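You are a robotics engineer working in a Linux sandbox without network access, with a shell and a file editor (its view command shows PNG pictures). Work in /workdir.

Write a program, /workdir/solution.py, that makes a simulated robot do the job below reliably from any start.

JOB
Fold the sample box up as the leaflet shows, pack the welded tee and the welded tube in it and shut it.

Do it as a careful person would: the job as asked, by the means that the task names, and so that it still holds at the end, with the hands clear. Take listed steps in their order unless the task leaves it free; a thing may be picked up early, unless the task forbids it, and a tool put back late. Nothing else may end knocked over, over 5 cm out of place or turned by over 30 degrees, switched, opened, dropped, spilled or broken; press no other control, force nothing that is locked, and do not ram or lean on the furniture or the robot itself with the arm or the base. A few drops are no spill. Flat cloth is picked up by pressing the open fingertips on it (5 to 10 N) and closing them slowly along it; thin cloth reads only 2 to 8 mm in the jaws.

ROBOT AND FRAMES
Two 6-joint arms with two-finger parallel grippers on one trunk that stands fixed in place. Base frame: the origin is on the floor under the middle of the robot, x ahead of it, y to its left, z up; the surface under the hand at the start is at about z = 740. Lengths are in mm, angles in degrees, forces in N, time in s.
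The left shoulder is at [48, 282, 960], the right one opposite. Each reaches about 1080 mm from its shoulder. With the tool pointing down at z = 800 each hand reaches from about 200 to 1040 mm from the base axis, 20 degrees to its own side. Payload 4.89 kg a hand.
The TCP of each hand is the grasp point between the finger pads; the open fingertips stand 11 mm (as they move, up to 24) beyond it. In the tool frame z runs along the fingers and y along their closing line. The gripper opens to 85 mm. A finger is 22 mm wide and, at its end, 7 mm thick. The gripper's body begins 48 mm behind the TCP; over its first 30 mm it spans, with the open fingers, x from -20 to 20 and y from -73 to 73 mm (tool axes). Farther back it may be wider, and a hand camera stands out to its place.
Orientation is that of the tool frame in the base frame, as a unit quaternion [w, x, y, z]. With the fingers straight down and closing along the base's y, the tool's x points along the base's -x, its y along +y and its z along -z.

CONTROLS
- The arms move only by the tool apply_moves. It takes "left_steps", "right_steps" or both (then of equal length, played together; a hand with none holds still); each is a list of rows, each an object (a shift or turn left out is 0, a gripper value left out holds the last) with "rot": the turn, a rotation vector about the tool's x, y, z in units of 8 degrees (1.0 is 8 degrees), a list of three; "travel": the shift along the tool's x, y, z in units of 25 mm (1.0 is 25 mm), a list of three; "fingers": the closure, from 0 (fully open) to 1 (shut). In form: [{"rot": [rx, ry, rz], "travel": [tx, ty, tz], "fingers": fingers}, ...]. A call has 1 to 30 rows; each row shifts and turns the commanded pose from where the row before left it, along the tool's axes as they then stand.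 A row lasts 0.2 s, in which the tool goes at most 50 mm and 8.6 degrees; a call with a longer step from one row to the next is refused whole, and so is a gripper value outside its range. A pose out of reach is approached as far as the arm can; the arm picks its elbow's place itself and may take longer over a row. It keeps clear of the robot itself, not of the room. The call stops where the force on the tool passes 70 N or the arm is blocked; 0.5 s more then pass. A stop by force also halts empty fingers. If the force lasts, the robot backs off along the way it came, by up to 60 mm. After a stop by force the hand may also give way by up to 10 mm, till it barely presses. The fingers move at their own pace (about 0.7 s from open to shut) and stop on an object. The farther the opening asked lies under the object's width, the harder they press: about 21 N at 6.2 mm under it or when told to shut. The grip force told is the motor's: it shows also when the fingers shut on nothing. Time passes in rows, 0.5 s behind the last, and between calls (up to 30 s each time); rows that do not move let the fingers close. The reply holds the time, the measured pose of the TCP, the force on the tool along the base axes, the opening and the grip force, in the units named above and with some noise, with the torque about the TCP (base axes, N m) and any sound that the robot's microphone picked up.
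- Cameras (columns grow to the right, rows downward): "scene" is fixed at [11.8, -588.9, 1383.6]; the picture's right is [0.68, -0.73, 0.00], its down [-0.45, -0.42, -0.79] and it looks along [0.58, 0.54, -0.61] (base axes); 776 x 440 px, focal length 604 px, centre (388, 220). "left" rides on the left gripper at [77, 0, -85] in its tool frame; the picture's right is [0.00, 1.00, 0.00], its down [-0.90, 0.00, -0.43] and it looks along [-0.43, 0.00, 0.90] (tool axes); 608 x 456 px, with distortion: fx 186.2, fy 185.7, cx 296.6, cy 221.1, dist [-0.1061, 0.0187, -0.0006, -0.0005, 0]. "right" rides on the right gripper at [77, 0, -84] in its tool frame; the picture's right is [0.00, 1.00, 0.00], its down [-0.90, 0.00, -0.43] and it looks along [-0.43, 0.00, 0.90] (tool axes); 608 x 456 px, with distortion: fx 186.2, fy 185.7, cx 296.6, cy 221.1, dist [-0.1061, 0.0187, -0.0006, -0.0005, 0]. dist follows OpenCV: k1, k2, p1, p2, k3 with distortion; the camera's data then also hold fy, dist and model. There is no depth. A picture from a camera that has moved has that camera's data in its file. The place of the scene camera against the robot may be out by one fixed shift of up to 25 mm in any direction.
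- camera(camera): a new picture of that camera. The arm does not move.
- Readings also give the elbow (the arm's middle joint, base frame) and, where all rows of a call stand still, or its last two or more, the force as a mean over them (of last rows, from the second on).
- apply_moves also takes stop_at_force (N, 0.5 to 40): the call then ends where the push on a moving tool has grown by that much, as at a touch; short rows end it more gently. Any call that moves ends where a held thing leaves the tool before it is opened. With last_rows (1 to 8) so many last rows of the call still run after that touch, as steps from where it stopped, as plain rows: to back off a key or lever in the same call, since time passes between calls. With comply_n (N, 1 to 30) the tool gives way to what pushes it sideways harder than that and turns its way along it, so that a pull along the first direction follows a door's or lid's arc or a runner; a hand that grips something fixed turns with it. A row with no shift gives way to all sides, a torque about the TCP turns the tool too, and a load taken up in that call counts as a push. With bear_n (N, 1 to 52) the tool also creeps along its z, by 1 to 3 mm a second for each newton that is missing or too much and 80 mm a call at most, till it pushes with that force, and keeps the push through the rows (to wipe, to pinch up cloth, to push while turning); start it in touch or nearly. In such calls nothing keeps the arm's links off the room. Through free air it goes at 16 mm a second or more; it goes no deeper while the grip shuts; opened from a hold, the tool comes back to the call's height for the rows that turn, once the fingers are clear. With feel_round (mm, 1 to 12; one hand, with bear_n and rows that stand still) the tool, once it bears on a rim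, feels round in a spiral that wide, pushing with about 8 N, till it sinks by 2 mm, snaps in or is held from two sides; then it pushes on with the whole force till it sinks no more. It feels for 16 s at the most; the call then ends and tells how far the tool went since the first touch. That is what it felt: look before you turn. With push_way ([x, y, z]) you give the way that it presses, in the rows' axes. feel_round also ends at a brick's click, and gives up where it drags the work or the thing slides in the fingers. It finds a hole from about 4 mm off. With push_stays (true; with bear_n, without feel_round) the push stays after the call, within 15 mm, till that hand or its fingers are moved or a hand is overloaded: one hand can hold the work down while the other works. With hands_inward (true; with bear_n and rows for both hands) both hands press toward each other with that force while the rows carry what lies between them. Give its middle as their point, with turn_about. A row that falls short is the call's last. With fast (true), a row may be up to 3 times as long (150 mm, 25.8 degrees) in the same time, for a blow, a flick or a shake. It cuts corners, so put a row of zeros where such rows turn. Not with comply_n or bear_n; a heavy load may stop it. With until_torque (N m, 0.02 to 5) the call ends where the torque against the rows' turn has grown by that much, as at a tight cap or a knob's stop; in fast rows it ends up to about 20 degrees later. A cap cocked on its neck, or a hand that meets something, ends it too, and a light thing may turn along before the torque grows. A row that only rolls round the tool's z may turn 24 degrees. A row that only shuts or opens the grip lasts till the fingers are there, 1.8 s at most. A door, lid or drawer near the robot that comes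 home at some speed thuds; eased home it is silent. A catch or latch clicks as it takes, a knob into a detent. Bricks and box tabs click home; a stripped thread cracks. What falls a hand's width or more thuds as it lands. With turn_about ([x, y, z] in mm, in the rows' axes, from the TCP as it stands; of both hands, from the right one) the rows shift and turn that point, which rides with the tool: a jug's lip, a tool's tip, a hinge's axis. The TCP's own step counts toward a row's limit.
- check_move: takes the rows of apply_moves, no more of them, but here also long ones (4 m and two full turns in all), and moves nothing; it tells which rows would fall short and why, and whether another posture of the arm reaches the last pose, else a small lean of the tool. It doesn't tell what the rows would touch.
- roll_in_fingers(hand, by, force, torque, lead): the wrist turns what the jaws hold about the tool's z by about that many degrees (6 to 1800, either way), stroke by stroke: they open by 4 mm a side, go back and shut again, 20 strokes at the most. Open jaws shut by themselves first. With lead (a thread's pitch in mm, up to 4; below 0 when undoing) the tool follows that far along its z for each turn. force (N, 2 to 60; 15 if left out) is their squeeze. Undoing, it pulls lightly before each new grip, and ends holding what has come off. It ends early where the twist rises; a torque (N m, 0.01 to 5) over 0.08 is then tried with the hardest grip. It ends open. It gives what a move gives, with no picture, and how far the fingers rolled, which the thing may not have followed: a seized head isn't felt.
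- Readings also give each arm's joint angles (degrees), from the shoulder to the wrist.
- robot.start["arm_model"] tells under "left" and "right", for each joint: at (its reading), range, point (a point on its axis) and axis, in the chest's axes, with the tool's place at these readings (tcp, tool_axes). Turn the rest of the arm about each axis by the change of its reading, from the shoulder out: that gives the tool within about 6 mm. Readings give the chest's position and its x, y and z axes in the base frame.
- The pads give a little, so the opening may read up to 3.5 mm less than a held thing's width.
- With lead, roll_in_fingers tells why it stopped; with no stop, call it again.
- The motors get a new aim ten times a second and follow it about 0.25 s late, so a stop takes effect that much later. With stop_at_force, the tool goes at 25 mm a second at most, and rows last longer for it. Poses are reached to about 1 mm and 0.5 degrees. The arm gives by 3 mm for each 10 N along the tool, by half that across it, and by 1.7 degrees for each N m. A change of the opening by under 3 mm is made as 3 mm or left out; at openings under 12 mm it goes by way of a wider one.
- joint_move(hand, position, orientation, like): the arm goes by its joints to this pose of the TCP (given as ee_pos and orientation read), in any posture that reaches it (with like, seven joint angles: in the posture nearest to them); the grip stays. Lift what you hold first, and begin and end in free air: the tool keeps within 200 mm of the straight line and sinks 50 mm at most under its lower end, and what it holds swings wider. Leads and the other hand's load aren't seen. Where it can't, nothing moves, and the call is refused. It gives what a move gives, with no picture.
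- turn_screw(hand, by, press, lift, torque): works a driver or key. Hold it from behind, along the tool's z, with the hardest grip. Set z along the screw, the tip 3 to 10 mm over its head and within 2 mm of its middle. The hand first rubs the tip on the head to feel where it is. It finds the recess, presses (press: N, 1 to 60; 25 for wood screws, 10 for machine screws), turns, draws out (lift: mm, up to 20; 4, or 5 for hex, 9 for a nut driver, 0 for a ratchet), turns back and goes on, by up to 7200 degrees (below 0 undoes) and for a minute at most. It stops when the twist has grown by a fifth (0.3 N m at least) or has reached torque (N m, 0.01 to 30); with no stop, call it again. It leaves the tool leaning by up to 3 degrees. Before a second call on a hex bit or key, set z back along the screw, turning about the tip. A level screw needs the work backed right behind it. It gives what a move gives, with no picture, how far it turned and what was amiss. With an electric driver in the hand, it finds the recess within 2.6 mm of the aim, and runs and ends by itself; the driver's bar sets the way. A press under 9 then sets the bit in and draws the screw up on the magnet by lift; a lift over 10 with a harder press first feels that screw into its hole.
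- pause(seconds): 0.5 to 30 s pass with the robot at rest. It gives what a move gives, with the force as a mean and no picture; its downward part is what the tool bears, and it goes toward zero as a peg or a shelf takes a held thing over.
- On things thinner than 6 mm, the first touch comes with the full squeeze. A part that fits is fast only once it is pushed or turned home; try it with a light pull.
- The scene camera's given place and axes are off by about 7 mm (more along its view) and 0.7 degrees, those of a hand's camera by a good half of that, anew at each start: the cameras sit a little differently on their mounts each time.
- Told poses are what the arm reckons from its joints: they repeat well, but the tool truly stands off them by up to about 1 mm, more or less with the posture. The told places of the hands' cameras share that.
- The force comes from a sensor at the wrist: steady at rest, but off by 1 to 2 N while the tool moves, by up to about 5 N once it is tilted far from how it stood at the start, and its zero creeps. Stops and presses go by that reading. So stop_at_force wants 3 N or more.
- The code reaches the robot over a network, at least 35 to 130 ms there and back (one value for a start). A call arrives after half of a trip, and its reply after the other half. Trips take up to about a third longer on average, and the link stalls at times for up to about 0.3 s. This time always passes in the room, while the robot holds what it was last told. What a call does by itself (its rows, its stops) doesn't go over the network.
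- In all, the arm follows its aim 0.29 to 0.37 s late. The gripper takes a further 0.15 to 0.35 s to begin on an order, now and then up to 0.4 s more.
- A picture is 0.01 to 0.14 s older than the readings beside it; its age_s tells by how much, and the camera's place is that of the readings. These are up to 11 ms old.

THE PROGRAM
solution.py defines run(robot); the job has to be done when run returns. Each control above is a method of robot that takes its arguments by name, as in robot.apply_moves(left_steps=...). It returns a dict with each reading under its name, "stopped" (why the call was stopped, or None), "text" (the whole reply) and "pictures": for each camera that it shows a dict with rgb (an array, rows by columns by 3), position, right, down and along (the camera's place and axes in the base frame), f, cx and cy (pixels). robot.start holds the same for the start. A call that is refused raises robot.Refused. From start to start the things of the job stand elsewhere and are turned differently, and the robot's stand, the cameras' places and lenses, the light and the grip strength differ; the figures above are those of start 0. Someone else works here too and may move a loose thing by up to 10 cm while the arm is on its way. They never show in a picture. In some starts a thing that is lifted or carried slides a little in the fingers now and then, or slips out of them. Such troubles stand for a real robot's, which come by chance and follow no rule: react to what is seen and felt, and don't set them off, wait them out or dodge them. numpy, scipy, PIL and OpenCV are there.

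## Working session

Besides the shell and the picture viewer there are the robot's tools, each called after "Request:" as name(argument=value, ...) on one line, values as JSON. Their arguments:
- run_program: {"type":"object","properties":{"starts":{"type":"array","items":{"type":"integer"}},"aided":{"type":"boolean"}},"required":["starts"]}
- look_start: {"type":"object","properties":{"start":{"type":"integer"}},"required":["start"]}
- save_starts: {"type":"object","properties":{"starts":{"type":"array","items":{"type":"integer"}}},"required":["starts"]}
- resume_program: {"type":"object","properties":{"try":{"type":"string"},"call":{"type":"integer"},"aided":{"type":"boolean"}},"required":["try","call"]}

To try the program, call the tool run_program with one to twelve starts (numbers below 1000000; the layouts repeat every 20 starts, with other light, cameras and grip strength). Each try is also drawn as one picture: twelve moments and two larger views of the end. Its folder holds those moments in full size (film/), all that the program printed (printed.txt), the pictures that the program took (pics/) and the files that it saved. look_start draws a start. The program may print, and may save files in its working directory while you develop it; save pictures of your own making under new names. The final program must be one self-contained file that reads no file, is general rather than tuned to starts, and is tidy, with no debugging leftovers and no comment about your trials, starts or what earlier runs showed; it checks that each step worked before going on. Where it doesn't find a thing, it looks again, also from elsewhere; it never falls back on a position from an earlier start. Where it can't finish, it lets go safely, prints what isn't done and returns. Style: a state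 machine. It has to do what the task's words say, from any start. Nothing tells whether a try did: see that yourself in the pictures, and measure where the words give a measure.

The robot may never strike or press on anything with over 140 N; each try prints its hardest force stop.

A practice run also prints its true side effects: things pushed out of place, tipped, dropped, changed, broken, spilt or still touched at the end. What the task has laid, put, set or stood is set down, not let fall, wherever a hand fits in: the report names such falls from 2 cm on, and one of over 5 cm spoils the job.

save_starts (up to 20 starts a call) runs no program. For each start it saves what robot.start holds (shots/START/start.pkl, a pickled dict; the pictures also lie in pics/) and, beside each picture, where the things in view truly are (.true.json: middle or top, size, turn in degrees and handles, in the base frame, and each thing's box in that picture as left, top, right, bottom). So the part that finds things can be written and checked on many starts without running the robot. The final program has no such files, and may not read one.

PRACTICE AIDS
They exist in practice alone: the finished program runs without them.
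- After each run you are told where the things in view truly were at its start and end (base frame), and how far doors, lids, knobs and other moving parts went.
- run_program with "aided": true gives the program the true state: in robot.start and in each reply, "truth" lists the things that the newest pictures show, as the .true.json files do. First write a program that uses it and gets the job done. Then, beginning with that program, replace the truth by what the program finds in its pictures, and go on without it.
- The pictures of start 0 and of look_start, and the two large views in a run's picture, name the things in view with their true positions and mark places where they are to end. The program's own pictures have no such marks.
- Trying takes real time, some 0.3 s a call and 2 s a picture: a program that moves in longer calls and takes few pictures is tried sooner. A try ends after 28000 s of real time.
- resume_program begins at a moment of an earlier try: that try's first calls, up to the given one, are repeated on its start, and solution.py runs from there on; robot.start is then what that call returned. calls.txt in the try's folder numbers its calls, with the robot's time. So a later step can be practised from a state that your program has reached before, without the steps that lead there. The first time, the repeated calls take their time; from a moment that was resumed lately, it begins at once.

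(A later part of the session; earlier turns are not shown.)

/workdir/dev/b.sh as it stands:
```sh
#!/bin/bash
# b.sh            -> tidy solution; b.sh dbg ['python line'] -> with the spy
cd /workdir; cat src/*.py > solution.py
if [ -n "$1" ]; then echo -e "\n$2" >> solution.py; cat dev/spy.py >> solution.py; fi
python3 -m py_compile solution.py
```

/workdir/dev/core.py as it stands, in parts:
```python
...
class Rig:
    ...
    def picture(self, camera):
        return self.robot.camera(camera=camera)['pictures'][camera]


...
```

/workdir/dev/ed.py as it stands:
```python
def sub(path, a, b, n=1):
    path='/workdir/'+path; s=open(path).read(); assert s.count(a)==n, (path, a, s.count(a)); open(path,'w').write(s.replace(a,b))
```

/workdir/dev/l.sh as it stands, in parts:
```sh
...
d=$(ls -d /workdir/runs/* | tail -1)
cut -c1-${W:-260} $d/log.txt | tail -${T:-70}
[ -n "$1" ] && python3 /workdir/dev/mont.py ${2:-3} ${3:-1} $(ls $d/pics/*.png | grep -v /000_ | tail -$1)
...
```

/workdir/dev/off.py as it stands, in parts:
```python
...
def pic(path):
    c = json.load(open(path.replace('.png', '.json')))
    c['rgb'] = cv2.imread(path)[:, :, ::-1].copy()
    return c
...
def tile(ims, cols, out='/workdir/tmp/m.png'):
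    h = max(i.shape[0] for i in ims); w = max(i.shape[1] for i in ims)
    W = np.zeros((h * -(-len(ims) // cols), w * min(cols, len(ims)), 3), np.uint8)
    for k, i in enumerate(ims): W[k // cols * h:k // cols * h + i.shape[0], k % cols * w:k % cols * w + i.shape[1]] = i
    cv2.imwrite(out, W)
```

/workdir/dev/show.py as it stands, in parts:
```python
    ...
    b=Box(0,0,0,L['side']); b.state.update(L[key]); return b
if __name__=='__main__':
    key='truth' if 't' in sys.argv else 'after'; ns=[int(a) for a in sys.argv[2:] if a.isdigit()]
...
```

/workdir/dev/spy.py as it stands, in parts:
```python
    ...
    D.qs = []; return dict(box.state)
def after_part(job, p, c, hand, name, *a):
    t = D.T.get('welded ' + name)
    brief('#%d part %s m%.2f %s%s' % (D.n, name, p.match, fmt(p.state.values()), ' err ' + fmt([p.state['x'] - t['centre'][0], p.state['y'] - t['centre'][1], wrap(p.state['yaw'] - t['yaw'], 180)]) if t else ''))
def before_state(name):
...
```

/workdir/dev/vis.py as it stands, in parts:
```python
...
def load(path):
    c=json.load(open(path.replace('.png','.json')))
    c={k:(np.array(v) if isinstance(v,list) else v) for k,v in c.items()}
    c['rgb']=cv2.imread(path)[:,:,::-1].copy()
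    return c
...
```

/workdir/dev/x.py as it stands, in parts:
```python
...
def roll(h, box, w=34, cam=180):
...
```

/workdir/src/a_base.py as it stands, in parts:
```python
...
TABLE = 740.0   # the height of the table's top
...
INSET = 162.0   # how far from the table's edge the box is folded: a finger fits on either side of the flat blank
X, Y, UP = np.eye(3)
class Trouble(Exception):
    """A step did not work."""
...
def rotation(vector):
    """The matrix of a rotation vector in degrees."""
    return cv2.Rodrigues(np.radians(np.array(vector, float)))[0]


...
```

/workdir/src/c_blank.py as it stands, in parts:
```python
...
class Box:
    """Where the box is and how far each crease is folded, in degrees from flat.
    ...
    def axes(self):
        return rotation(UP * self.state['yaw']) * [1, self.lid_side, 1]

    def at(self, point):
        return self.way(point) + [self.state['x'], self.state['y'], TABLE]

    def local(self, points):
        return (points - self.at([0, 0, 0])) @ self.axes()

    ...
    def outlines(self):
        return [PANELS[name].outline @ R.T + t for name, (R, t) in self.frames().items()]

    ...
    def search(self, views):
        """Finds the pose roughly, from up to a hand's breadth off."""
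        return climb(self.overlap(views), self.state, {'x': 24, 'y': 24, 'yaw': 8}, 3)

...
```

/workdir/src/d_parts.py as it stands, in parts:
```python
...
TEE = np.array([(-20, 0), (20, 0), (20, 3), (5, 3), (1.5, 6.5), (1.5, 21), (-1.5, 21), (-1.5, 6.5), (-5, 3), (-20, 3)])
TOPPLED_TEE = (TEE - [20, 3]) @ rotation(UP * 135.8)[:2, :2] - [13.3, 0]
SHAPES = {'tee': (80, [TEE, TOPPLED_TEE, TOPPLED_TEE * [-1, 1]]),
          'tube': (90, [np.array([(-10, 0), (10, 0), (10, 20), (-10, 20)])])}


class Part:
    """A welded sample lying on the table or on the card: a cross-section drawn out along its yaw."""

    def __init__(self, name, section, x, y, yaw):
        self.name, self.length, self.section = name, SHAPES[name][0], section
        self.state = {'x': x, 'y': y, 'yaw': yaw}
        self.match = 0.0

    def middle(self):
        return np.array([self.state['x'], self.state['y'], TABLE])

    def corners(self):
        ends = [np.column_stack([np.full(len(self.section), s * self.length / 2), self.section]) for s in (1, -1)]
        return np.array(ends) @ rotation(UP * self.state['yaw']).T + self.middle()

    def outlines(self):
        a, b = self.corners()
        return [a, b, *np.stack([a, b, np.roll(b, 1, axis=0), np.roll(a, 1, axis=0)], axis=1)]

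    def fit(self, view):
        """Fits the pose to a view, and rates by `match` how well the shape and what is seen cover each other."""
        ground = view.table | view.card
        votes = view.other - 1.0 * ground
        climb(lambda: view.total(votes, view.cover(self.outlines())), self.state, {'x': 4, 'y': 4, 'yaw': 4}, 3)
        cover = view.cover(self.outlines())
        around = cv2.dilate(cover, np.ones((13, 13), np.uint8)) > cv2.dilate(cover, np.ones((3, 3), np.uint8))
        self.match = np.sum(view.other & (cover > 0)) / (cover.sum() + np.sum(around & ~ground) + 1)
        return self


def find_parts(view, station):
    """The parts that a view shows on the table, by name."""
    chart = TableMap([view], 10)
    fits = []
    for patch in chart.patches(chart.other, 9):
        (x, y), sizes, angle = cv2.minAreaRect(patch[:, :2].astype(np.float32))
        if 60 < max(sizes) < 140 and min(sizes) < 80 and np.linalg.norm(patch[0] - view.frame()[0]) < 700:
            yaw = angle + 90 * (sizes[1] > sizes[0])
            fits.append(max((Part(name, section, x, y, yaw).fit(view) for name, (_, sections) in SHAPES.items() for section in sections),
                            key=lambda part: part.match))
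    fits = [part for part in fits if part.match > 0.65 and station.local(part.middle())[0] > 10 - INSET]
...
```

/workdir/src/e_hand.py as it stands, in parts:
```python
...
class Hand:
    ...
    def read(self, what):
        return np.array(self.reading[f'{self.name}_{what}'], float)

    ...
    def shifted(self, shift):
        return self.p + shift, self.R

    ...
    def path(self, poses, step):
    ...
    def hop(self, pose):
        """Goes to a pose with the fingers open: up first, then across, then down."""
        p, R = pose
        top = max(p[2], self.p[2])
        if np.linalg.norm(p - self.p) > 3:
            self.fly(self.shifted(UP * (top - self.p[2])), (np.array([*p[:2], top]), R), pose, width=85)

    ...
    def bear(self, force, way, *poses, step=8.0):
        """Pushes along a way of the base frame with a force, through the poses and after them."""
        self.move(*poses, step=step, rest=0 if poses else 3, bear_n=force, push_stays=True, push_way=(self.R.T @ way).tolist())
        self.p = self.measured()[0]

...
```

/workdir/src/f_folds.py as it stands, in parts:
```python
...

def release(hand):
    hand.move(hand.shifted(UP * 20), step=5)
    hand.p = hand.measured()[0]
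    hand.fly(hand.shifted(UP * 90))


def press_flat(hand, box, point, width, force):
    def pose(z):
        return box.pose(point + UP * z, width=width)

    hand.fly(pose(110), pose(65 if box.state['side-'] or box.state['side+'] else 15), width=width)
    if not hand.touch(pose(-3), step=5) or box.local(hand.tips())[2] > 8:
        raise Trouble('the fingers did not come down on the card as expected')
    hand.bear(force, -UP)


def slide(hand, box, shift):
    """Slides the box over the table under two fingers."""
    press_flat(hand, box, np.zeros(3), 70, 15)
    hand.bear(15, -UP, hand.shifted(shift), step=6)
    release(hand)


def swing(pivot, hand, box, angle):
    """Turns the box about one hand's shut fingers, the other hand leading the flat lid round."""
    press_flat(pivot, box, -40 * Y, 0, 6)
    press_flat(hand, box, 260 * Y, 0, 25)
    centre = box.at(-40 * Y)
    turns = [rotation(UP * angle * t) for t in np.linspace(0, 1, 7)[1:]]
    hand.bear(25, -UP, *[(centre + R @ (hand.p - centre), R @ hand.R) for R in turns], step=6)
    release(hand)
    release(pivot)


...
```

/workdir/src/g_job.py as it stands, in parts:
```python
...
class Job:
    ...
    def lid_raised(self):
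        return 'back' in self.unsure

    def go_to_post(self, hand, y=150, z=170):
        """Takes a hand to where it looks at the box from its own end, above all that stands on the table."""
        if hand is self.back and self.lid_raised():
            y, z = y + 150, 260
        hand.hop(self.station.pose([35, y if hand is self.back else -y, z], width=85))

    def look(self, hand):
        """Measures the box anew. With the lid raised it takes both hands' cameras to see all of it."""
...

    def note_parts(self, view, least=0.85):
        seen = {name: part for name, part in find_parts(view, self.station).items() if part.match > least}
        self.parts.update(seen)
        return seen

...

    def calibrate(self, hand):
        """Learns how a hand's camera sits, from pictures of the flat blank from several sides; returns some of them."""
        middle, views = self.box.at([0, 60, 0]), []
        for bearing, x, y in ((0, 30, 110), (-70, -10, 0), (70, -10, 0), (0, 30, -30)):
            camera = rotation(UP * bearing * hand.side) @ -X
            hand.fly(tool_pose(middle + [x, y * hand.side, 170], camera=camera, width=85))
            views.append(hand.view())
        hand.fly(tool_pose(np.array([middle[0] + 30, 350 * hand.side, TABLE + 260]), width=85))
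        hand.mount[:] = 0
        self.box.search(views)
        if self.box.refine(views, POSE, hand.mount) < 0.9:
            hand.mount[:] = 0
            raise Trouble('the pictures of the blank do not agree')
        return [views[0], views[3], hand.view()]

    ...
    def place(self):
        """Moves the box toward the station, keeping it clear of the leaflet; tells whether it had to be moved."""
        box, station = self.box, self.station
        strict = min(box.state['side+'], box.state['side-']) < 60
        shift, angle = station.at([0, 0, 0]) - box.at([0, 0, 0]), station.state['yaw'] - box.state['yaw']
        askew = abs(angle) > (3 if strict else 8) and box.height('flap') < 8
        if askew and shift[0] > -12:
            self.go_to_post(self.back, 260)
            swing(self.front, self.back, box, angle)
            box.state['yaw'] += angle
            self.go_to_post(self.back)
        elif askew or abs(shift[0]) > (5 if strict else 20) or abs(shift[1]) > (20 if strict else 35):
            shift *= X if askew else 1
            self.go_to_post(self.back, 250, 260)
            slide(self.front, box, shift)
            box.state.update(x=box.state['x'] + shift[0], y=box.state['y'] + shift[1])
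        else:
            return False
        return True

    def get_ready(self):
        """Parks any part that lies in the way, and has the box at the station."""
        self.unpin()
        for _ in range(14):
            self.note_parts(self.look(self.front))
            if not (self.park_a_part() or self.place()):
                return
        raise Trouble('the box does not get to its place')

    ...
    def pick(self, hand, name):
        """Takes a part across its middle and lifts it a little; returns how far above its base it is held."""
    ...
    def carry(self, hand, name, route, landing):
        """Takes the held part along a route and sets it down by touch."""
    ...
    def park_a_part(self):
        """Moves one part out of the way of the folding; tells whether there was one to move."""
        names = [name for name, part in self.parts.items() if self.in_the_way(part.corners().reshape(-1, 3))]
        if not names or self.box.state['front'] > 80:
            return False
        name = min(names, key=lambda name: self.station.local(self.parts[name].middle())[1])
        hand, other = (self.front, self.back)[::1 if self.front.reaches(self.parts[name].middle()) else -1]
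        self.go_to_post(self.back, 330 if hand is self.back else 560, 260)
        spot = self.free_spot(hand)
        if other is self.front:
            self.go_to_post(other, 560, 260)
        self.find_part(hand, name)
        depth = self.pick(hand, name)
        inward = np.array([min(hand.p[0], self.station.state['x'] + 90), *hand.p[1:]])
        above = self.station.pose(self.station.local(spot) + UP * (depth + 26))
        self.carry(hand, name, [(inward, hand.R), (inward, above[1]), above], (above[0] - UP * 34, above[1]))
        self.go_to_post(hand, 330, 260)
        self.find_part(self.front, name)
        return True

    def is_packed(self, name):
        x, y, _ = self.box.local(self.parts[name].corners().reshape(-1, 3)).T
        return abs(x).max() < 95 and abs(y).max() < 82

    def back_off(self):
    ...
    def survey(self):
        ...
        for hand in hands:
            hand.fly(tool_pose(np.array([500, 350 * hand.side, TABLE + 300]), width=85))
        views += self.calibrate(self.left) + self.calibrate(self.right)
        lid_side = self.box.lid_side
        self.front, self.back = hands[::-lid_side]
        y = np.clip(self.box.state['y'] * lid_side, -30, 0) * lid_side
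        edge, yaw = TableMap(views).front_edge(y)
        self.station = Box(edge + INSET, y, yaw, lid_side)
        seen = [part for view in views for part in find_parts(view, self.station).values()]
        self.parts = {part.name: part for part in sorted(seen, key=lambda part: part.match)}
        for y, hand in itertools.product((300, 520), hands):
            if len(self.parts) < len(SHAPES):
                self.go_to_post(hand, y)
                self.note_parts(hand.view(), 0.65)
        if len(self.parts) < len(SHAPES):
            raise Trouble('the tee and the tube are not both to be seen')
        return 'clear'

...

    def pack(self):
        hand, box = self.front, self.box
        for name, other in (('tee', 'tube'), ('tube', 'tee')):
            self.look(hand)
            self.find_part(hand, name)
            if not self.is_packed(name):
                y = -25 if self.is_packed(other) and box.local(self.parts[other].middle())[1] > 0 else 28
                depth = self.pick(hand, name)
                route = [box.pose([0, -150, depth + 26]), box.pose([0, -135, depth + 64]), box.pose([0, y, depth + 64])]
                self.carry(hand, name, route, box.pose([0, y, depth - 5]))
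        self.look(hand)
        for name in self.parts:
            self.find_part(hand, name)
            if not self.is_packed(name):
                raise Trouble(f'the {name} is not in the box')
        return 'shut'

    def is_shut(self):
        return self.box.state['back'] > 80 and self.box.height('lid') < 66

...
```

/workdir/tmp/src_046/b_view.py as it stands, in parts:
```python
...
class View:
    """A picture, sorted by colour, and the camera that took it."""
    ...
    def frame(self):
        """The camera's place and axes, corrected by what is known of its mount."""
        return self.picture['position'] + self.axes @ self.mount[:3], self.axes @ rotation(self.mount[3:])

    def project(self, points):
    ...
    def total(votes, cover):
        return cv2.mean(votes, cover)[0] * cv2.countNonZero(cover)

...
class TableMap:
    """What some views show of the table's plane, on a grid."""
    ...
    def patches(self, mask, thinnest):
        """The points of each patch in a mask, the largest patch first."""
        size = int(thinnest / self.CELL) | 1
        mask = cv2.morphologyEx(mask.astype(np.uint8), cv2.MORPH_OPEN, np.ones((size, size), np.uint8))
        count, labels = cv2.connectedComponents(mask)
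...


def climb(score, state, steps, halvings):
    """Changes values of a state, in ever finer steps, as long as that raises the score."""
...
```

View /workdir/tmp/m.png

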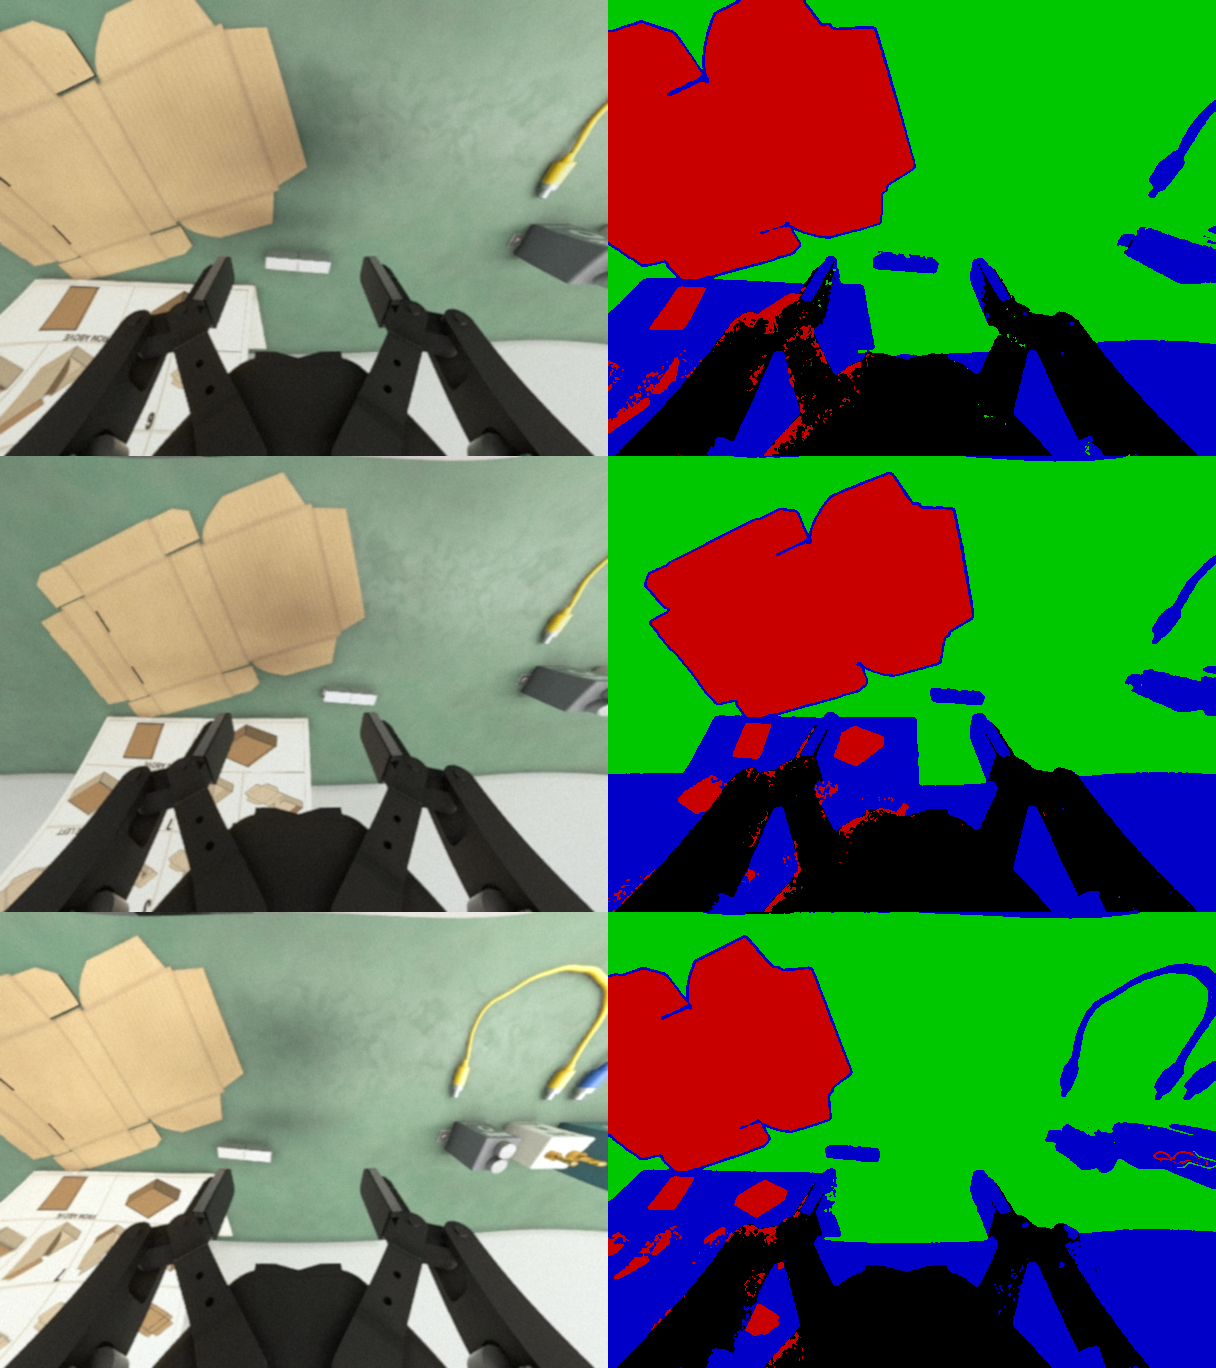

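```bash
cd /workdir; cat > tmp/p2.py <<'E'
import sys; sys.path.insert(0,'/workdir/dev')
from off import *
ims=[]
for n in ('048_left','051_left'):
    v=View(pic(f'runs/049_start103/pics/{n}.png'),np.array([0.3,-2.1,-1.3,-.2,0,.2]))
    P=Part('tube',SHAPES['tube'][1][0],574,280,84)
    c=v.project(P.middle()).astype(int); s=6
    for img in (v.picture['rgb'][:,:,::-1], np.dstack([v.other,v.table,v.card]).astype(np.uint8)*200):
        im=cv2.resize(np.ascontiguousarray(img[c[1]-22:c[1]+22,c[0]-48:c[0]+48]),None,fx=s,fy=s,interpolation=cv2.INTER_NEAREST)
        for o in P.outlines(): cv2.polylines(im,[np.round((v.project(o)-c+[48,22]+.5)*s).astype(np.int32)],True,(0,0,255),1)
        ims.append(im)
    print(n,[(name,round(float(Part(name,sec,575,279,85).fit(v).match),2)) for name,(_,secs) in SHAPES.items() for sec in secs])
    for r in range(c[1]-14,c[1]+12,2):
        p=v.rgb[r,c[0]+6:c[0]+14].mean(0); print(r,p.round(),round((p[0]-p[1])/p.sum(),3),round((p[1]-p[2])/p.sum(),3))
tile(ims,2)
E
rm -f tmp/m.png; python3 tmp/p2.py
```

```text
048_left [('tee', 0.68), ('tee', 0.9), ('tee', 0.55), ('tube', 0.8)]
244 [100. 125. 109.] -0.074 0.048
246 [ 97. 121. 105.] -0.076 0.05
248 [ 92. 114.  99.] -0.075 0.05
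250 [ 89. 110.  96.] -0.069 0.045
252 [ 92. 108.  97.] -0.052 0.036
254 [ 98. 109. 101.] -0.036 0.028
256 [102. 113. 104.] -0.032 0.028
258 [106. 116. 109.] -0.031 0.021
260 [165. 175. 174.] -0.019 0.001
262 [217. 225. 230.] -0.013 -0.007
264 [217. 224. 229.] -0.011 -0.008
266 [217. 224. 229.] -0.01 -0.007
268 [218. 224. 230.] -0.01 -0.008
051_left [('tee', 0.66), ('tee', 0.88), ('tee', 0.54), ('tube', 0.84)]
223 [119. 145. 127.] -0.065 0.046
225 [118. 143. 125.] -0.064 0.045
227 [112. 136. 119.] -0.064 0.045
229 [107. 129. 113.] -0.064 0.044
231 [104. 124. 109.] -0.058 0.043
233 [108. 122. 111.] -0.04 0.032
235 [113. 123. 114.] -0.028 0.023
237 [164. 174. 173.] -0.019 0.002
239 [225. 233. 241.] -0.012 -0.011
241 [226. 234. 244.] -0.012 -0.014
243 [226. 234. 243.] -0.011 -0.014
245 [225. 234. 243.] -0.013 -0.012
247 [200. 214. 215.] -0.022 -0.001
```

View /workdir/tmp/m.png

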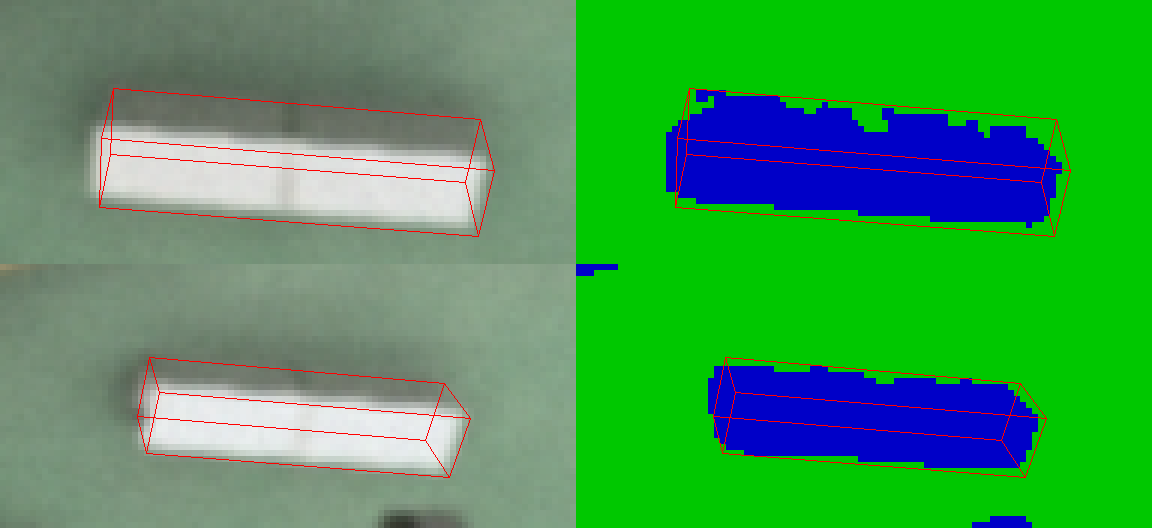

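```bash
cd /workdir; cat > dev/parts_test.py <<'E'
"""Part recognition on all saved pictures: matches of each shape for patches near true parts."""
import sys,re; sys.path.insert(0,'/workdir/dev')
from off import *
from multiprocessing import Pool
cv2.setNumThreads(1)
def job(d):
    log=open(d+'/log.txt').read()
    T=[(m[0],*map(int,m[1:])) for m in re.findall(r'(tee|tube)@(-?\d+),(-?\d+),(75[0-4])/(-?\d+)/(\d+)',log)]
    m=re.search(r'station (\S+) (\S+) \S+ q\S+ \[(.*?)\] \[(.*?)\]',log)
    if not m: return []
    mounts={'left':np.array(m[3].split(),float),'right':np.array(m[4].split(),float)}
    st=Box(float(m[1]),float(m[2]),0,1); out=[]
    files=sorted(glob.glob(d+'/pics/*_left.png')+glob.glob(d+'/pics/*_right.png'))
    for f in files[:26]+files[26::3]:
        v=View(pic(f),mounts['left' if 'left' in f else 'right'])
        soft=cv2.GaussianBlur(v.rgb,(0,0),0.8); tot=soft.sum(2); red=(soft[...,0]-soft[...,1])/tot
        chart=TableMap([v],10); tab=v.table.copy()
        for patch in chart.patches(chart.other,9):
            (x,y),sizes,angle=cv2.minAreaRect(patch[:,:2].astype(np.float32))
            if 60<max(sizes)<140 and min(sizes)<80 and np.linalg.norm(patch[0]-v.frame()[0])<700 and st.local(np.array([x,y,740]))[0]>10-INSET:
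                yaw=angle+90*(sizes[1]>sizes[0]); t=min(T,key=lambda t:np.hypot(t[1]-x,t[2]-y)); res={}
                for thr in (-0.035,-0.042,-0.048):
                    v.table=tab&(red<thr); v.other=~v.table&~v.card&(tot>150)
                    fits=[Part(n,s,x,y,yaw).fit(v) for n,(_,ss) in SHAPES.items() for s in ss]
                    res[thr]=[(float(p.match),float(np.hypot(p.state['x']-t[1],p.state['y']-t[2]))) for p in fits]
                out.append((f,t[0] if np.hypot(t[1]-x,t[2]-y)<18 else 'none',x,y,float(np.linalg.norm([x,y,750]-v.frame()[0])),res))
    return out
if __name__=='__main__':
    ds=[d for d in sorted(glob.glob('/workdir/runs/04[6-9]_*')) if glob.glob(d+'/log.txt')]
    R=sum(Pool(2).map(job,ds,1),[]); pickle.dump(R,open('/workdir/tmp/parts.pkl','wb')); print(len(ds),len(R))
E
time python3 dev/parts_test.py
cat > tmp/p3.py <<'E'
import pickle,numpy as np
R=pickle.load(open('/workdir/tmp/parts.pkl','rb'))
for thr in (-0.035,-0.042,-0.048):
  for pen in (0,0.1):
    s=f'{thr} pen {pen}: '
    for lab in ('tee','tube','none'):
        M=np.array([[m for m,e in r[5][thr]] for r in R if r[1]==lab])-[0,pen,pen,0]
        E=np.array([[e for m,e in r[5][thr]] for r in R if r[1]==lab])
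        b=M.argmax(1); top=M.max(1); ok=top>0.65
        s+=f"| {lab} n{len(M)} as {np.bincount(b[ok],minlength=4)} p10/50 {np.percentile(top,[10,50]).round(2)} max {top.max():.2f} "
        if lab!='none':
            right=0 if lab=='tee' else 3
            s+=f"wrongmax {max([0,*top[(b==3)!=(lab=='tube')]]):.2f} err90 {np.percentile(E[ok,right],90):.1f} "
    print(s)
E
python3 tmp/p3.py
```

```text
Still running in the background as job /tmp/bash_jobs.1000/7d14a7d2e467 (pid 7227).
```

```bash
cat /tmp/bash_jobs.1000/7d14a7d2e467/stdout /tmp/bash_jobs.1000/7d14a7d2e467/stderr
```

```text
18 2286
-0.035 pen 0: | tee n422 as [398  14   6   0] p10/50 [0.93 0.98] max 1.00 wrongmax 0.00 err90 3.0 | tube n393 as [  0  66  19 290] p10/50 [0.75 0.94] max 1.00 wrongmax 0.98 err90 3.6 | none n1471 as [15 30 19 22] p10/50 [0.28 0.38] max 0.99 
-0.035 pen 0.1: | tee n422 as [416   0   0   1] p10/50 [0.93 0.98] max 1.00 wrongmax 0.87 err90 2.9 | tube n393 as [  3   6   1 361] p10/50 [0.72 0.94] max 1.00 wrongmax 0.82 err90 3.5 | none n1471 as [39  5  0 35] p10/50 [0.27 0.37] max 0.99 
-0.042 pen 0: | tee n422 as [382   8  24   4] p10/50 [0.91 0.99] max 1.00 wrongmax 0.80 err90 3.3 | tube n393 as [  6  32  21 319] p10/50 [0.79 0.96] max 0.99 wrongmax 0.97 err90 3.9 | none n1471 as [21 29 20 31] p10/50 [0.29 0.38] max 0.99 
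-0.042 pen 0.1: | tee n422 as [412   0   0   5] p10/50 [0.9  0.99] max 1.00 wrongmax 0.80 err90 3.3 | tube n393 as [ 17   2   1 356] p10/50 [0.74 0.96] max 0.99 wrongmax 0.88 err90 3.7 | none n1471 as [40  7  0 39] p10/50 [0.27 0.38] max 0.99 
-0.048 pen 0: | tee n422 as [368  11  35   1] p10/50 [0.85 0.98] max 1.00 wrongmax 0.76 err90 3.8 | tube n393 as [ 21  15  33 305] p10/50 [0.72 0.96] max 1.00 wrongmax 0.85 err90 5.1 | none n1471 as [25 47 22 32] p10/50 [0.29 0.38] max 0.99 
-0.048 pen 0.1: | tee n422 as [410   0   0   2] p10/50 [0.84 0.98] max 1.00 wrongmax 0.76 err90 3.6 | tube n393 as [ 45   2   1 325] p10/50 [0.7  0.96] max 1.00 wrongmax 0.84 err90 5.1 | none n1471 as [39  4  1 52] p10/50 [0.27 0.38] max 0.99 

real	10m35.047s
user	20m3.502s
sys	0m4.086s
```

```bash
cd /workdir; cat > tmp/p4.py <<'E'
import sys; sys.path.insert(0,'/workdir/dev')
from off import *
R=pickle.load(open('/workdir/tmp/parts.pkl','rb')); L=[]
for r in R:
    M=np.array([m for m,e in r[5][-0.035]])-[0,.1,.1,0]
    if M.max()>0.65 and (r[1]=='none' or (M.argmax()==3)!=(r[1]=='tube')): L.append((r,M))
L.sort(key=lambda t:-t[1].max()); ims=[]
for r,M in L[:60]:
    v=View(pic(r[0]),np.zeros(6)); c=v.project(np.array([r[2],r[3],750])).astype(int)
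    im=cv2.copyMakeBorder(v.picture['rgb'][:,:,::-1],50,50,50,50,0)[c[1]+10:c[1]+90,c[0]+5:c[0]+95]
    im=cv2.resize(im,(144,128)); cv2.putText(im,f"{r[1]} {M.argmax()} {M.max():.2f}",(2,12),0,.42,(0,0,255),1); cv2.putText(im,f"{r[2]:.0f},{r[3]:.0f} d{r[4]:.0f}",(2,122),0,.42,(0,255,255),1)
    ims.append(im)
tile(ims,10); print(len(L))
E
rm -f tmp/m.png; python3 tmp/p4.py
```

```text
90
```

View /workdir/tmp/m.png

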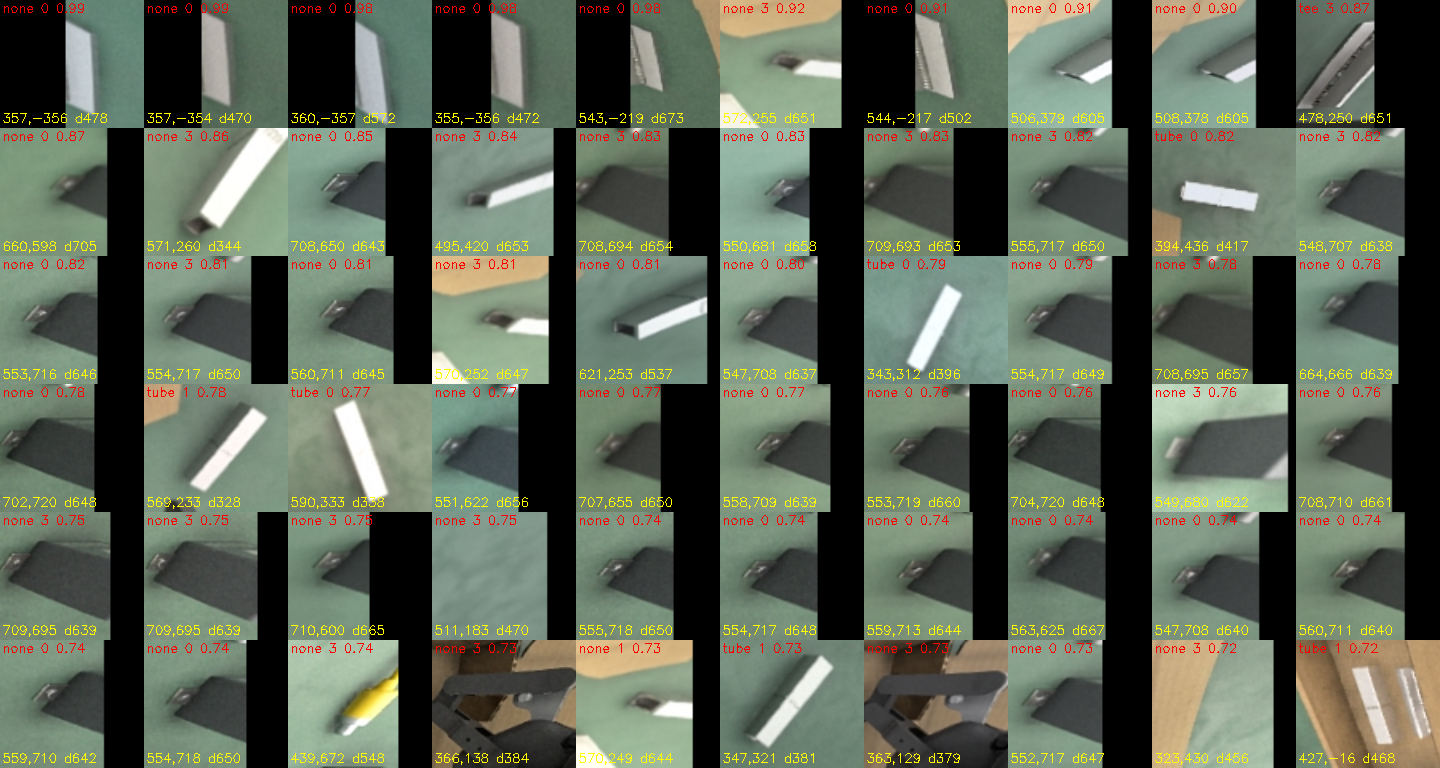

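```bash
cd /workdir; awk '/== pack/{f=1} f' runs/049_start115/log.txt | cut -c1-150 | sed -n 1,48p; grep -h -B1 -A3 "TROUBLE.*\(held\|slipped\)" runs/04[0-8]*/log.txt | cut -c1-150
```

```text
== pack #401 979s
#403 979s look FB q0.85 522,-42/-1.8 x-0.8 y-0.2 yaw-0.8 back=38(38) lid=28(28) flap=51(52)
#404 984s hop.fly r tip 75 -349 130 F -1 1 -1 w85 oF -0 -0 0 |  
#405 part tee m0.99 597 -392 9 err -0 -1 -0
#406 987s pick.fly r tip 85 -347 46 F -1 0 -0 w56 oF -0 -1 -0 |  
#407 989s pick.touch r tip 85 -347 11 F -0 1 0 w56 oF -1 -1 0 |  
#408 992s pick.grip r tip 85 -347 6 F -0 1 0 w4 oF -0 -1 0 | tee@597,-392,750/9/0 
#409 993s pack.pick r tip 85 -348 32 F -1 1 -1 w4 oF -0 -1 0 | tee@597,-392,776/9/0 
#410 997s pack.carry r tip -0 -142 54 F -0 -0 -0 w0 oF -1 -1 0 | tee@525,-206,750/-1/0 ['stopped in row 16 (right hand): the held thing left the tool;
#410 TROUBLE the right hand was stopped (stopped in row 16 (right hand): the held thing left the tool; the commanded pose is now the measured one)
#411 pause | 
#412 pause | 
#413 1001s retreat.grip r tip -0 -142 54 F -1 1 -0 w14 oF -1 -1 0 |  
#414 1003s back_off.retreat r tip -0 -142 103 F -0 0 -1 w14 oF -0 -1 0 |  
#415 1004s retreat.fly r tip -1 -142 170 F -1 0 -0 w14 oF -1 -0 -0 |  
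== pack #415 1004s
#416 1006s hop.fly r tip 34 -137 170 F -1 0 0 w85 oF -0 -1 0 |  
#418 1006s look FB q0.87 522,-43/-1.8 x-0.9 y-0.7 yaw-0.8 back=38(38) lid=28(28) flap=54(52)
#419 1009s hop.fly r tip 0 -141 130 F -1 1 0 w85 oF 0 -1 0 |  
#420 part tee m0.98 524 -208 180 err -0 -2 1
#421 1011s pick.fly r tip 7 -164 45 F -1 -0 1 w56 oF -0 -1 0 |  
#422 1013s pick.touch r tip 7 -165 12 F -1 1 0 w56 oF -0 -1 0 |  
#423 1016s pick.grip r tip 7 -165 8 F -1 0 0 w4 oF -0 -1 0 | tee@525,-208,750/0/0 
#424 1017s pack.pick r tip 7 -165 33 F -1 1 -1 w4 oF -1 -1 0 | tee@525,-208,776/0/0 
#425 1021s pack.carry r tip -0 28 71 F -1 0 -1 w4 oF -0 -1 -0 | tee@523,-15,814/-2/0 
#426 1026s carry.touch r tip -0 28 11 F -1 -0 1 w4 oF -0 -0 0 | tee@523,-15,753/-2/0 ['stopped in row 22 (right hand): the force on the tool changed b
#427 1028s carry.grip r tip -0 28 11 F -1 -0 1 w18 oF -0 -1 -0 |  
#428 1030s carry.fly r tip -1 28 121 F -0 1 -1 w18 oF -0 -1 -0 |  
#429 1032s hop.fly r tip 33 -137 170 F -1 1 -0 w85 oF -0 -0 0 |  
#431 1032s look FB q0.86 522,-42/-1.8 x-0.9 y-0.3 yaw-0.8 back=38(38) lid=28(28) flap=54(52)
#432 1036s hop.fly r tip -26 -366 131 F -2 1 0 w85 oF -0 -1 1 |  
#433 1037s hop.fly r tip -24 -365 129 F -1 -0 -0 w85 oF -0 -1 0 |  
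#434 part tube m0.99 424 -407 180 err 0 0 0
#435 1039s pick.fly r tip -87 -368 45 F -2 0 -0 w56 oF -1 -1 0 |  
#436 1042s pick.touch r tip -87 -367 10 F -1 1 0 w56 oF -0 -1 0 |  
#437 1044s pick.grip r tip -87 -367 5 F -1 0 0 w20 oF -0 -1 0 |  
#438 1045s pack.pick r tip -87 -367 31 F -1 0 -2 w20 oF -0 -1 -0 | tube@424,-407,776/-1/0 
#439 1051s pack.carry r tip 1 -25 69 F -1 0 -1 w20 oF -0 -1 -0 | tube@523,-67,813/-2/0 
#440 1056s carry.touch r tip 2 -25 9 F -1 -0 1 w20 oF -0 -1 0 | tube@523,-67,753/-2/0 ['stopped in row 22 (right hand): the force on the tool changed 
#441 1058s carry.grip r tip 2 -25 10 F -1 -0 0 w34 oF -0 -1 0 |  
#442 1060s carry.fly r tip 2 -26 120 F -1 1 -1 w34 oF -0 -1 -0 |  
#443 1062s hop.fly r tip 34 -138 169 F -1 1 0 w85 oF -0 -1 -0 |  
#445 1062s look FB q0.87 522,-43/-1.9 x-0.8 y-0.6 yaw-0.9 back=38(38) lid=28(28) flap=53(52)
#446 1065s hop.fly r tip 1 -10 130 F -1 1 0 w85 oF -0 -1 0 |  
#447 part tee m0.99 524 -14 178 err 0 0 0
#448 1067s hop.fly r tip 2 -25 130 F -1 1 0 w85 oF -0 -1 0 |  
#449 part tube m0.99 524 -68 178 err 2 -1 0
== shut #449 1067s
#422 1058s pack.pick r tip 138 -339 31 F 0 -1 -2 w0 oF 0 -1 -1 | tube@549,-381,750/-1/0 ['stopped in row 4 (right hand): the held thing left the tool;
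#422 TROUBLE the right hand was stopped (stopped in row 4 (right hand): the held thing left the tool; the commanded pose is now the measured one)
#423 pause | 
#424 pause | 
#425 1062s retreat.grip r tip 138 -339 31 F 0 -1 -2 w14 oF -0 -1 -1 |  
```

```bash
cd /workdir; cp -r src tmp/src_049; PYTHONPATH=dev python3 - <<'E'
from ed import sub
s=open('src/d_parts.py').read()
i=s.index("class Part:")
s=s[:i]+'''class Part:
    """A welded sample lying on the table or on the card: a cross-section drawn out along its yaw."""

    def __init__(self, length, section, x, y, yaw):
        self.length, self.section = length, section
        self.state = {'x': x, 'y': y, 'yaw': yaw}
        self.match = 0.0

    def middle(self):
        return np.array([self.state['x'], self.state['y'], TABLE])

    def distance(self, other):
        return np.linalg.norm(self.middle() - other.middle())

    def corners(self):
        ends = [np.column_stack([np.full(len(self.section), s * self.length / 2), self.section]) for s in (1, -1)]
        return np.vstack(ends) @ rotation(UP * self.state['yaw']).T + self.middle()

    def outlines(self):
        a, b = np.split(self.corners(), 2)
        return [a, b, *np.stack([a, b, np.roll(b, 1, axis=0), np.roll(a, 1, axis=0)], axis=1)]

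    def fit(self, view, odds):
        """Fits the pose to a view; `match` tells how well shape and picture cover each other, if all of it is in view."""
        ground = view.table | view.card
        votes = view.other - 1.0 * ground
        climb(lambda: view.total(votes, view.cover(self.outlines())), self.state, {'x': 4, 'y': 4, 'yaw': 4}, 3)
        cover = view.cover(self.outlines())
        if cover[10:-10, 10:-10].sum() == cover.sum():
            around = cv2.dilate(cover, np.ones((13, 13), np.uint8)) > cv2.dilate(cover, np.ones((3, 3), np.uint8))
            self.match = odds * np.sum(view.other & (cover > 0)) / (cover.sum() + np.sum(around & ~ground) + 1)
        return self


def sightings(view, station, name):
    """All on the table that could be this part, by what a view shows."""
    chart = TableMap([view], 10)
    length, stances = SHAPES[name]
    parts = []
    for patch in chart.patches(chart.other, 9):
        (x, y), sizes, angle = cv2.minAreaRect(patch[:, :2].astype(np.float32))
        if 60 < max(sizes) < 140 and min(sizes) < 80 and np.linalg.norm(patch[0] - view.frame()[0]) < 700:
            yaw = angle + 90 * (sizes[1] > sizes[0])
            parts += [Part(length, section, x, y, yaw).fit(view, odds) for section, odds in stances]
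    return [part for part in parts if part.match > 0.6 and station.local(part.middle())[0] > 10 - INSET]
'''
s=s.replace('''SHAPES = {'tee': (80, [TEE, TOPPLED_TEE, TOPPLED_TEE * [-1, 1]]),
          'tube': (90, [np.array([(-10, 0), (10, 0), (10, 20), (-10, 20)])])}
''','''TUBE = np.array([(-10, 0), (10, 0), (10, 20), (-10, 20)])
SHAPES = {  # each part's length, and the cross-sections of the ways it can lie, with their odds
    'tee': (80, [(TEE, 1), (TOPPLED_TEE, 0.9), (TOPPLED_TEE * [-1, 1], 0.9)]),
    'tube': (90, [(TUBE, 1)]),
}
OTHER = {'tee': 'tube', 'tube': 'tee'}
''')
open('src/d_parts.py','w').write(s)

g='src/g_job.py'
sub(g,'''        hand.hop(self.station.pose([35, y if hand is self.back else -y, z], width=85))
''','''        end = 1 if hand is self.back else -1
        y = min(y + max(end * self.station.local(self.box.at([0, 0, 0]))[1], 0), 560)
        hand.hop(self.station.pose([35, end * y, z], width=85))
''')
s=open(g).read()
i,j=s.index("    def note_parts("),s.index("    def calibrate(")
s=s[:i]+'''    def spot(self, view, name, least):
        """Takes note of a part if a view shows it well enough, the nearer to where it was the better."""
        def rating(part):
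            return part.match - part.distance(self.parts[name]) / 1000

        seen = [part for part in sightings(view, self.station, name)
                if rating(part) > least and part.distance(self.parts[OTHER[name]]) > 22]
        if seen:
            self.parts[name] = max(seen, key=rating)
        return bool(seen)

    def find_part(self, hand, name):
        """Looks for a part where it was last seen or held, then from around there."""
        last = self.station.local(self.parts[name].middle())
        limit = self.station.local(self.box.at(-10 * Y))[1] if self.lid_raised() else np.inf
        for shift, least in (((0, 0, 130), 0.72), ((-40, -90, 190), 0.68), ((40, 90, 190), 0.64), ((0, 0, 150), 0.55)):
            x, y, z = last + shift
            hand.hop(self.station.pose([np.clip(x, -30, 70), min(y, limit), z], width=85))
            if self.spot(hand.view(), name, least):
                return
        raise Trouble(f'the {name} is not to be seen')

    def find_both_parts(self, views):
        """Picks the tee and the tube out of these views, and out of more from both ends of the table if in doubt."""
        seen = {name: [] for name in SHAPES}
        for y, hand in [*itertools.product((300, 520), (self.front, self.back)), (None, None)]:
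            for view, name in itertools.product(views, seen):
                seen[name] += sightings(view, self.station, name)
            pairs = [pair for pair in itertools.product(*seen.values()) if Part.distance(*pair) > 40]
            best = max(pairs, key=lambda pair: pair[0].match + pair[1].match, default=())
            if best and min(part.match for part in best) > (0.85 if hand else 0.65):
                self.parts = dict(zip(seen, best))
                return
            if hand:
                self.go_to_post(hand, y)
                views = [hand.view()]
        raise Trouble('the tee and the tube are not both to be seen')

'''+s[j:]
i,j=s.index("        seen = [part for view in views for part in find_parts"),s.index("        return 'clear'")
s=s[:i]+"        self.find_both_parts(views)\n"+s[j:]
open(g,'w').write(s)
sub(g,'''            self.note_parts(self.look(self.front))
''','''            view = self.look(self.front)
            for name in self.parts:
                self.spot(view, name, 0.75)
''')
sub(g,'''            box.state['yaw'] += angle
            self.go_to_post(self.back)
''','''            box.state['yaw'] += angle
            self.go_to_post(self.back, 260)
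''')
sub(g,"part.corners().reshape(-1, 3)","part.corners()")
sub(g,'''        x, y, _ = self.box.local(self.parts[name].corners().reshape(-1, 3)).T
        return abs(x).max() < 95 and abs(y).max() < 82
''','''        x, y, _ = self.box.local(self.parts[name].corners()).T
        return abs(x).max() < 95 and abs(y).max() < 82

    def put_in(self, name):
        """Lays a part into the half of the box that the other leaves free."""
        hand, box, other = self.front, self.box, OTHER[name]
        y = -25 if self.is_packed(other) and box.local(self.parts[other].middle())[1] > 0 else 28
        route = [] if self.is_packed(name) else [[0, -150, 26], [0, -135, 64]]
        depth = self.pick(hand, name)
        route = [box.pose(point + UP * depth) for point in route + [[0, y, 64 if route else 29]]]
        self.carry(hand, name, route, box.pose([0, y, depth - 5]))
''')
s=open(g).read()
i,j=s.index("    def pack(self):"),s.index("    def is_shut(")
s=s[:i]+'''    def pack(self):
        for name in self.parts:
            self.look(self.front)
            self.find_part(self.front, name)
            x, y, _ = self.box.local(self.parts[name].middle())
            if abs(x) < 140 and -140 < y < -80:
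                # It has fallen so close to the front wall that no finger fits in between.
                slide(self.front, self.box, self.box.way(45 * Y), -30 * Y)
                return 'pack'
            if not self.is_packed(name) or abs(y) < 20 and not self.is_packed(OTHER[name]):
                self.put_in(name)
        self.look(self.front)
        for name in self.parts:
            self.find_part(self.front, name)
            if not self.is_packed(name):
                raise Trouble(f'the {name} is not in the box')
        return 'shut'

'''+s[j:]
s=s.replace("slide(self.front, self.box, self.box.way(45 * Y), -30 * Y)","slide(self.front, self.box, self.box.way(45 * Y))")
s=s.replace('''            slide(self.front, box, shift)
            box.state.update(x=box.state['x'] + shift[0], y=box.state['y'] + shift[1])
''','''            slide(self.front, box, shift)
''').replace('''            swing(self.front, self.back, box, angle)
            box.state['yaw'] += angle
''','''            swing(self.front, self.back, box, angle)
''')
open(g,'w').write(s)
f='src/f_folds.py'
sub(f,'''def press_flat(hand, box, point, width, force):
    def pose(z):
        return box.pose(point + UP * z, width=width)
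''','''def press_flat(hand, box, point, force, camera=-X, width=0):
    def pose(z):
        return box.pose(point + UP * z, camera=camera, width=width)
''')
sub(f,'''    """Slides the box over the table under two fingers."""
    press_flat(hand, box, np.zeros(3), 70, 15)
    hand.bear(15, -UP, hand.shifted(shift), step=6)
    release(hand)
''','''    """Slides the box over the table under two fingers, set abreast so that the drag does not fold them."""
    way = shift @ box.axes()
    press_flat(hand, box, -20 * Y, 15, -way * np.sign(way @ [1, 0.3, 0]), 70)
    hand.bear(15, -UP, hand.shifted(shift), step=6)
    box.state['x'] += shift[0]
    box.state['y'] += shift[1]
    release(hand)
''')
sub(f,'''    press_flat(pivot, box, -40 * Y, 0, 6)
    press_flat(hand, box, 260 * Y, 0, 25)
''','''    press_flat(pivot, box, -40 * Y, 6)
    press_flat(hand, box, 260 * Y, 25)
''')
sub(f,'''    release(hand)
    release(pivot)
''','''    box.state['yaw'] += angle
    release(hand)
    release(pivot)
''')
sub('dev/spy.py','''def after_part(job, p, c, hand, name, *a):
''','''def after_part(job, p, c, hand, name, *a):
    p = job.parts[name]
''')
E
dev/b.sh dbg "LIMIT=3"; grep -n "find_parts\|note_parts\|\.name" src/*.py
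```

```text
src/e_hand.py:9:        self.robot, self.name = robot, name
src/e_hand.py:17:        return np.array(self.reading[f'{self.name}_{what}'], float)
src/e_hand.py:39:        return View(self.robot.camera(camera=self.name)['pictures'][self.name], self.mount)
src/e_hand.py:63:            self.reading = self.robot.apply_moves(**{f'{self.name}_steps': rows}, **options)
src/e_hand.py:82:            raise Trouble(f'the {self.name} hand was stopped ({stopped})')
src/e_hand.py:97:        raise Trouble(f'the {self.name} hand does not get to its place')
src/e_hand.py:116:            raise Trouble(f'the {self.name} fingers ran into something')
```

```bash
cd /workdir; PYTHONPATH=dev python3 - <<'E'
from ed import sub
g='src/g_job.py'; f='src/f_folds.py'
sub(f,"def slide(hand, box, shift):","def slide(hand, box, shift, y=0):")
sub(f,"press_flat(hand, box, -20 * Y, 15,","press_flat(hand, box, y * Y, 15,")
sub(g,'''    def put_in(self, name):
        """Lays a part into the half of the box that the other leaves free."""
        hand, box, other = self.front, self.box, OTHER[name]
        y = -25 if self.is_packed(other) and box.local(self.parts[other].middle())[1] > 0 else 28
''','''    def berth(self, name):
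        """Where along the box a part is to lie: in the half that the other leaves free."""
        other = OTHER[name]
        return -25 if self.is_packed(other) and self.box.local(self.parts[other].middle())[1] > 0 else 28

    def put_in(self, name):
        hand, box, y = self.front, self.box, self.berth(name)
''')
sub(g,"self.box.way(45 * Y))","self.box.way(45 * Y), self.berth(name))")
E
dev/b.sh dbg "LIMIT=3"
```

```text
(no output)
```

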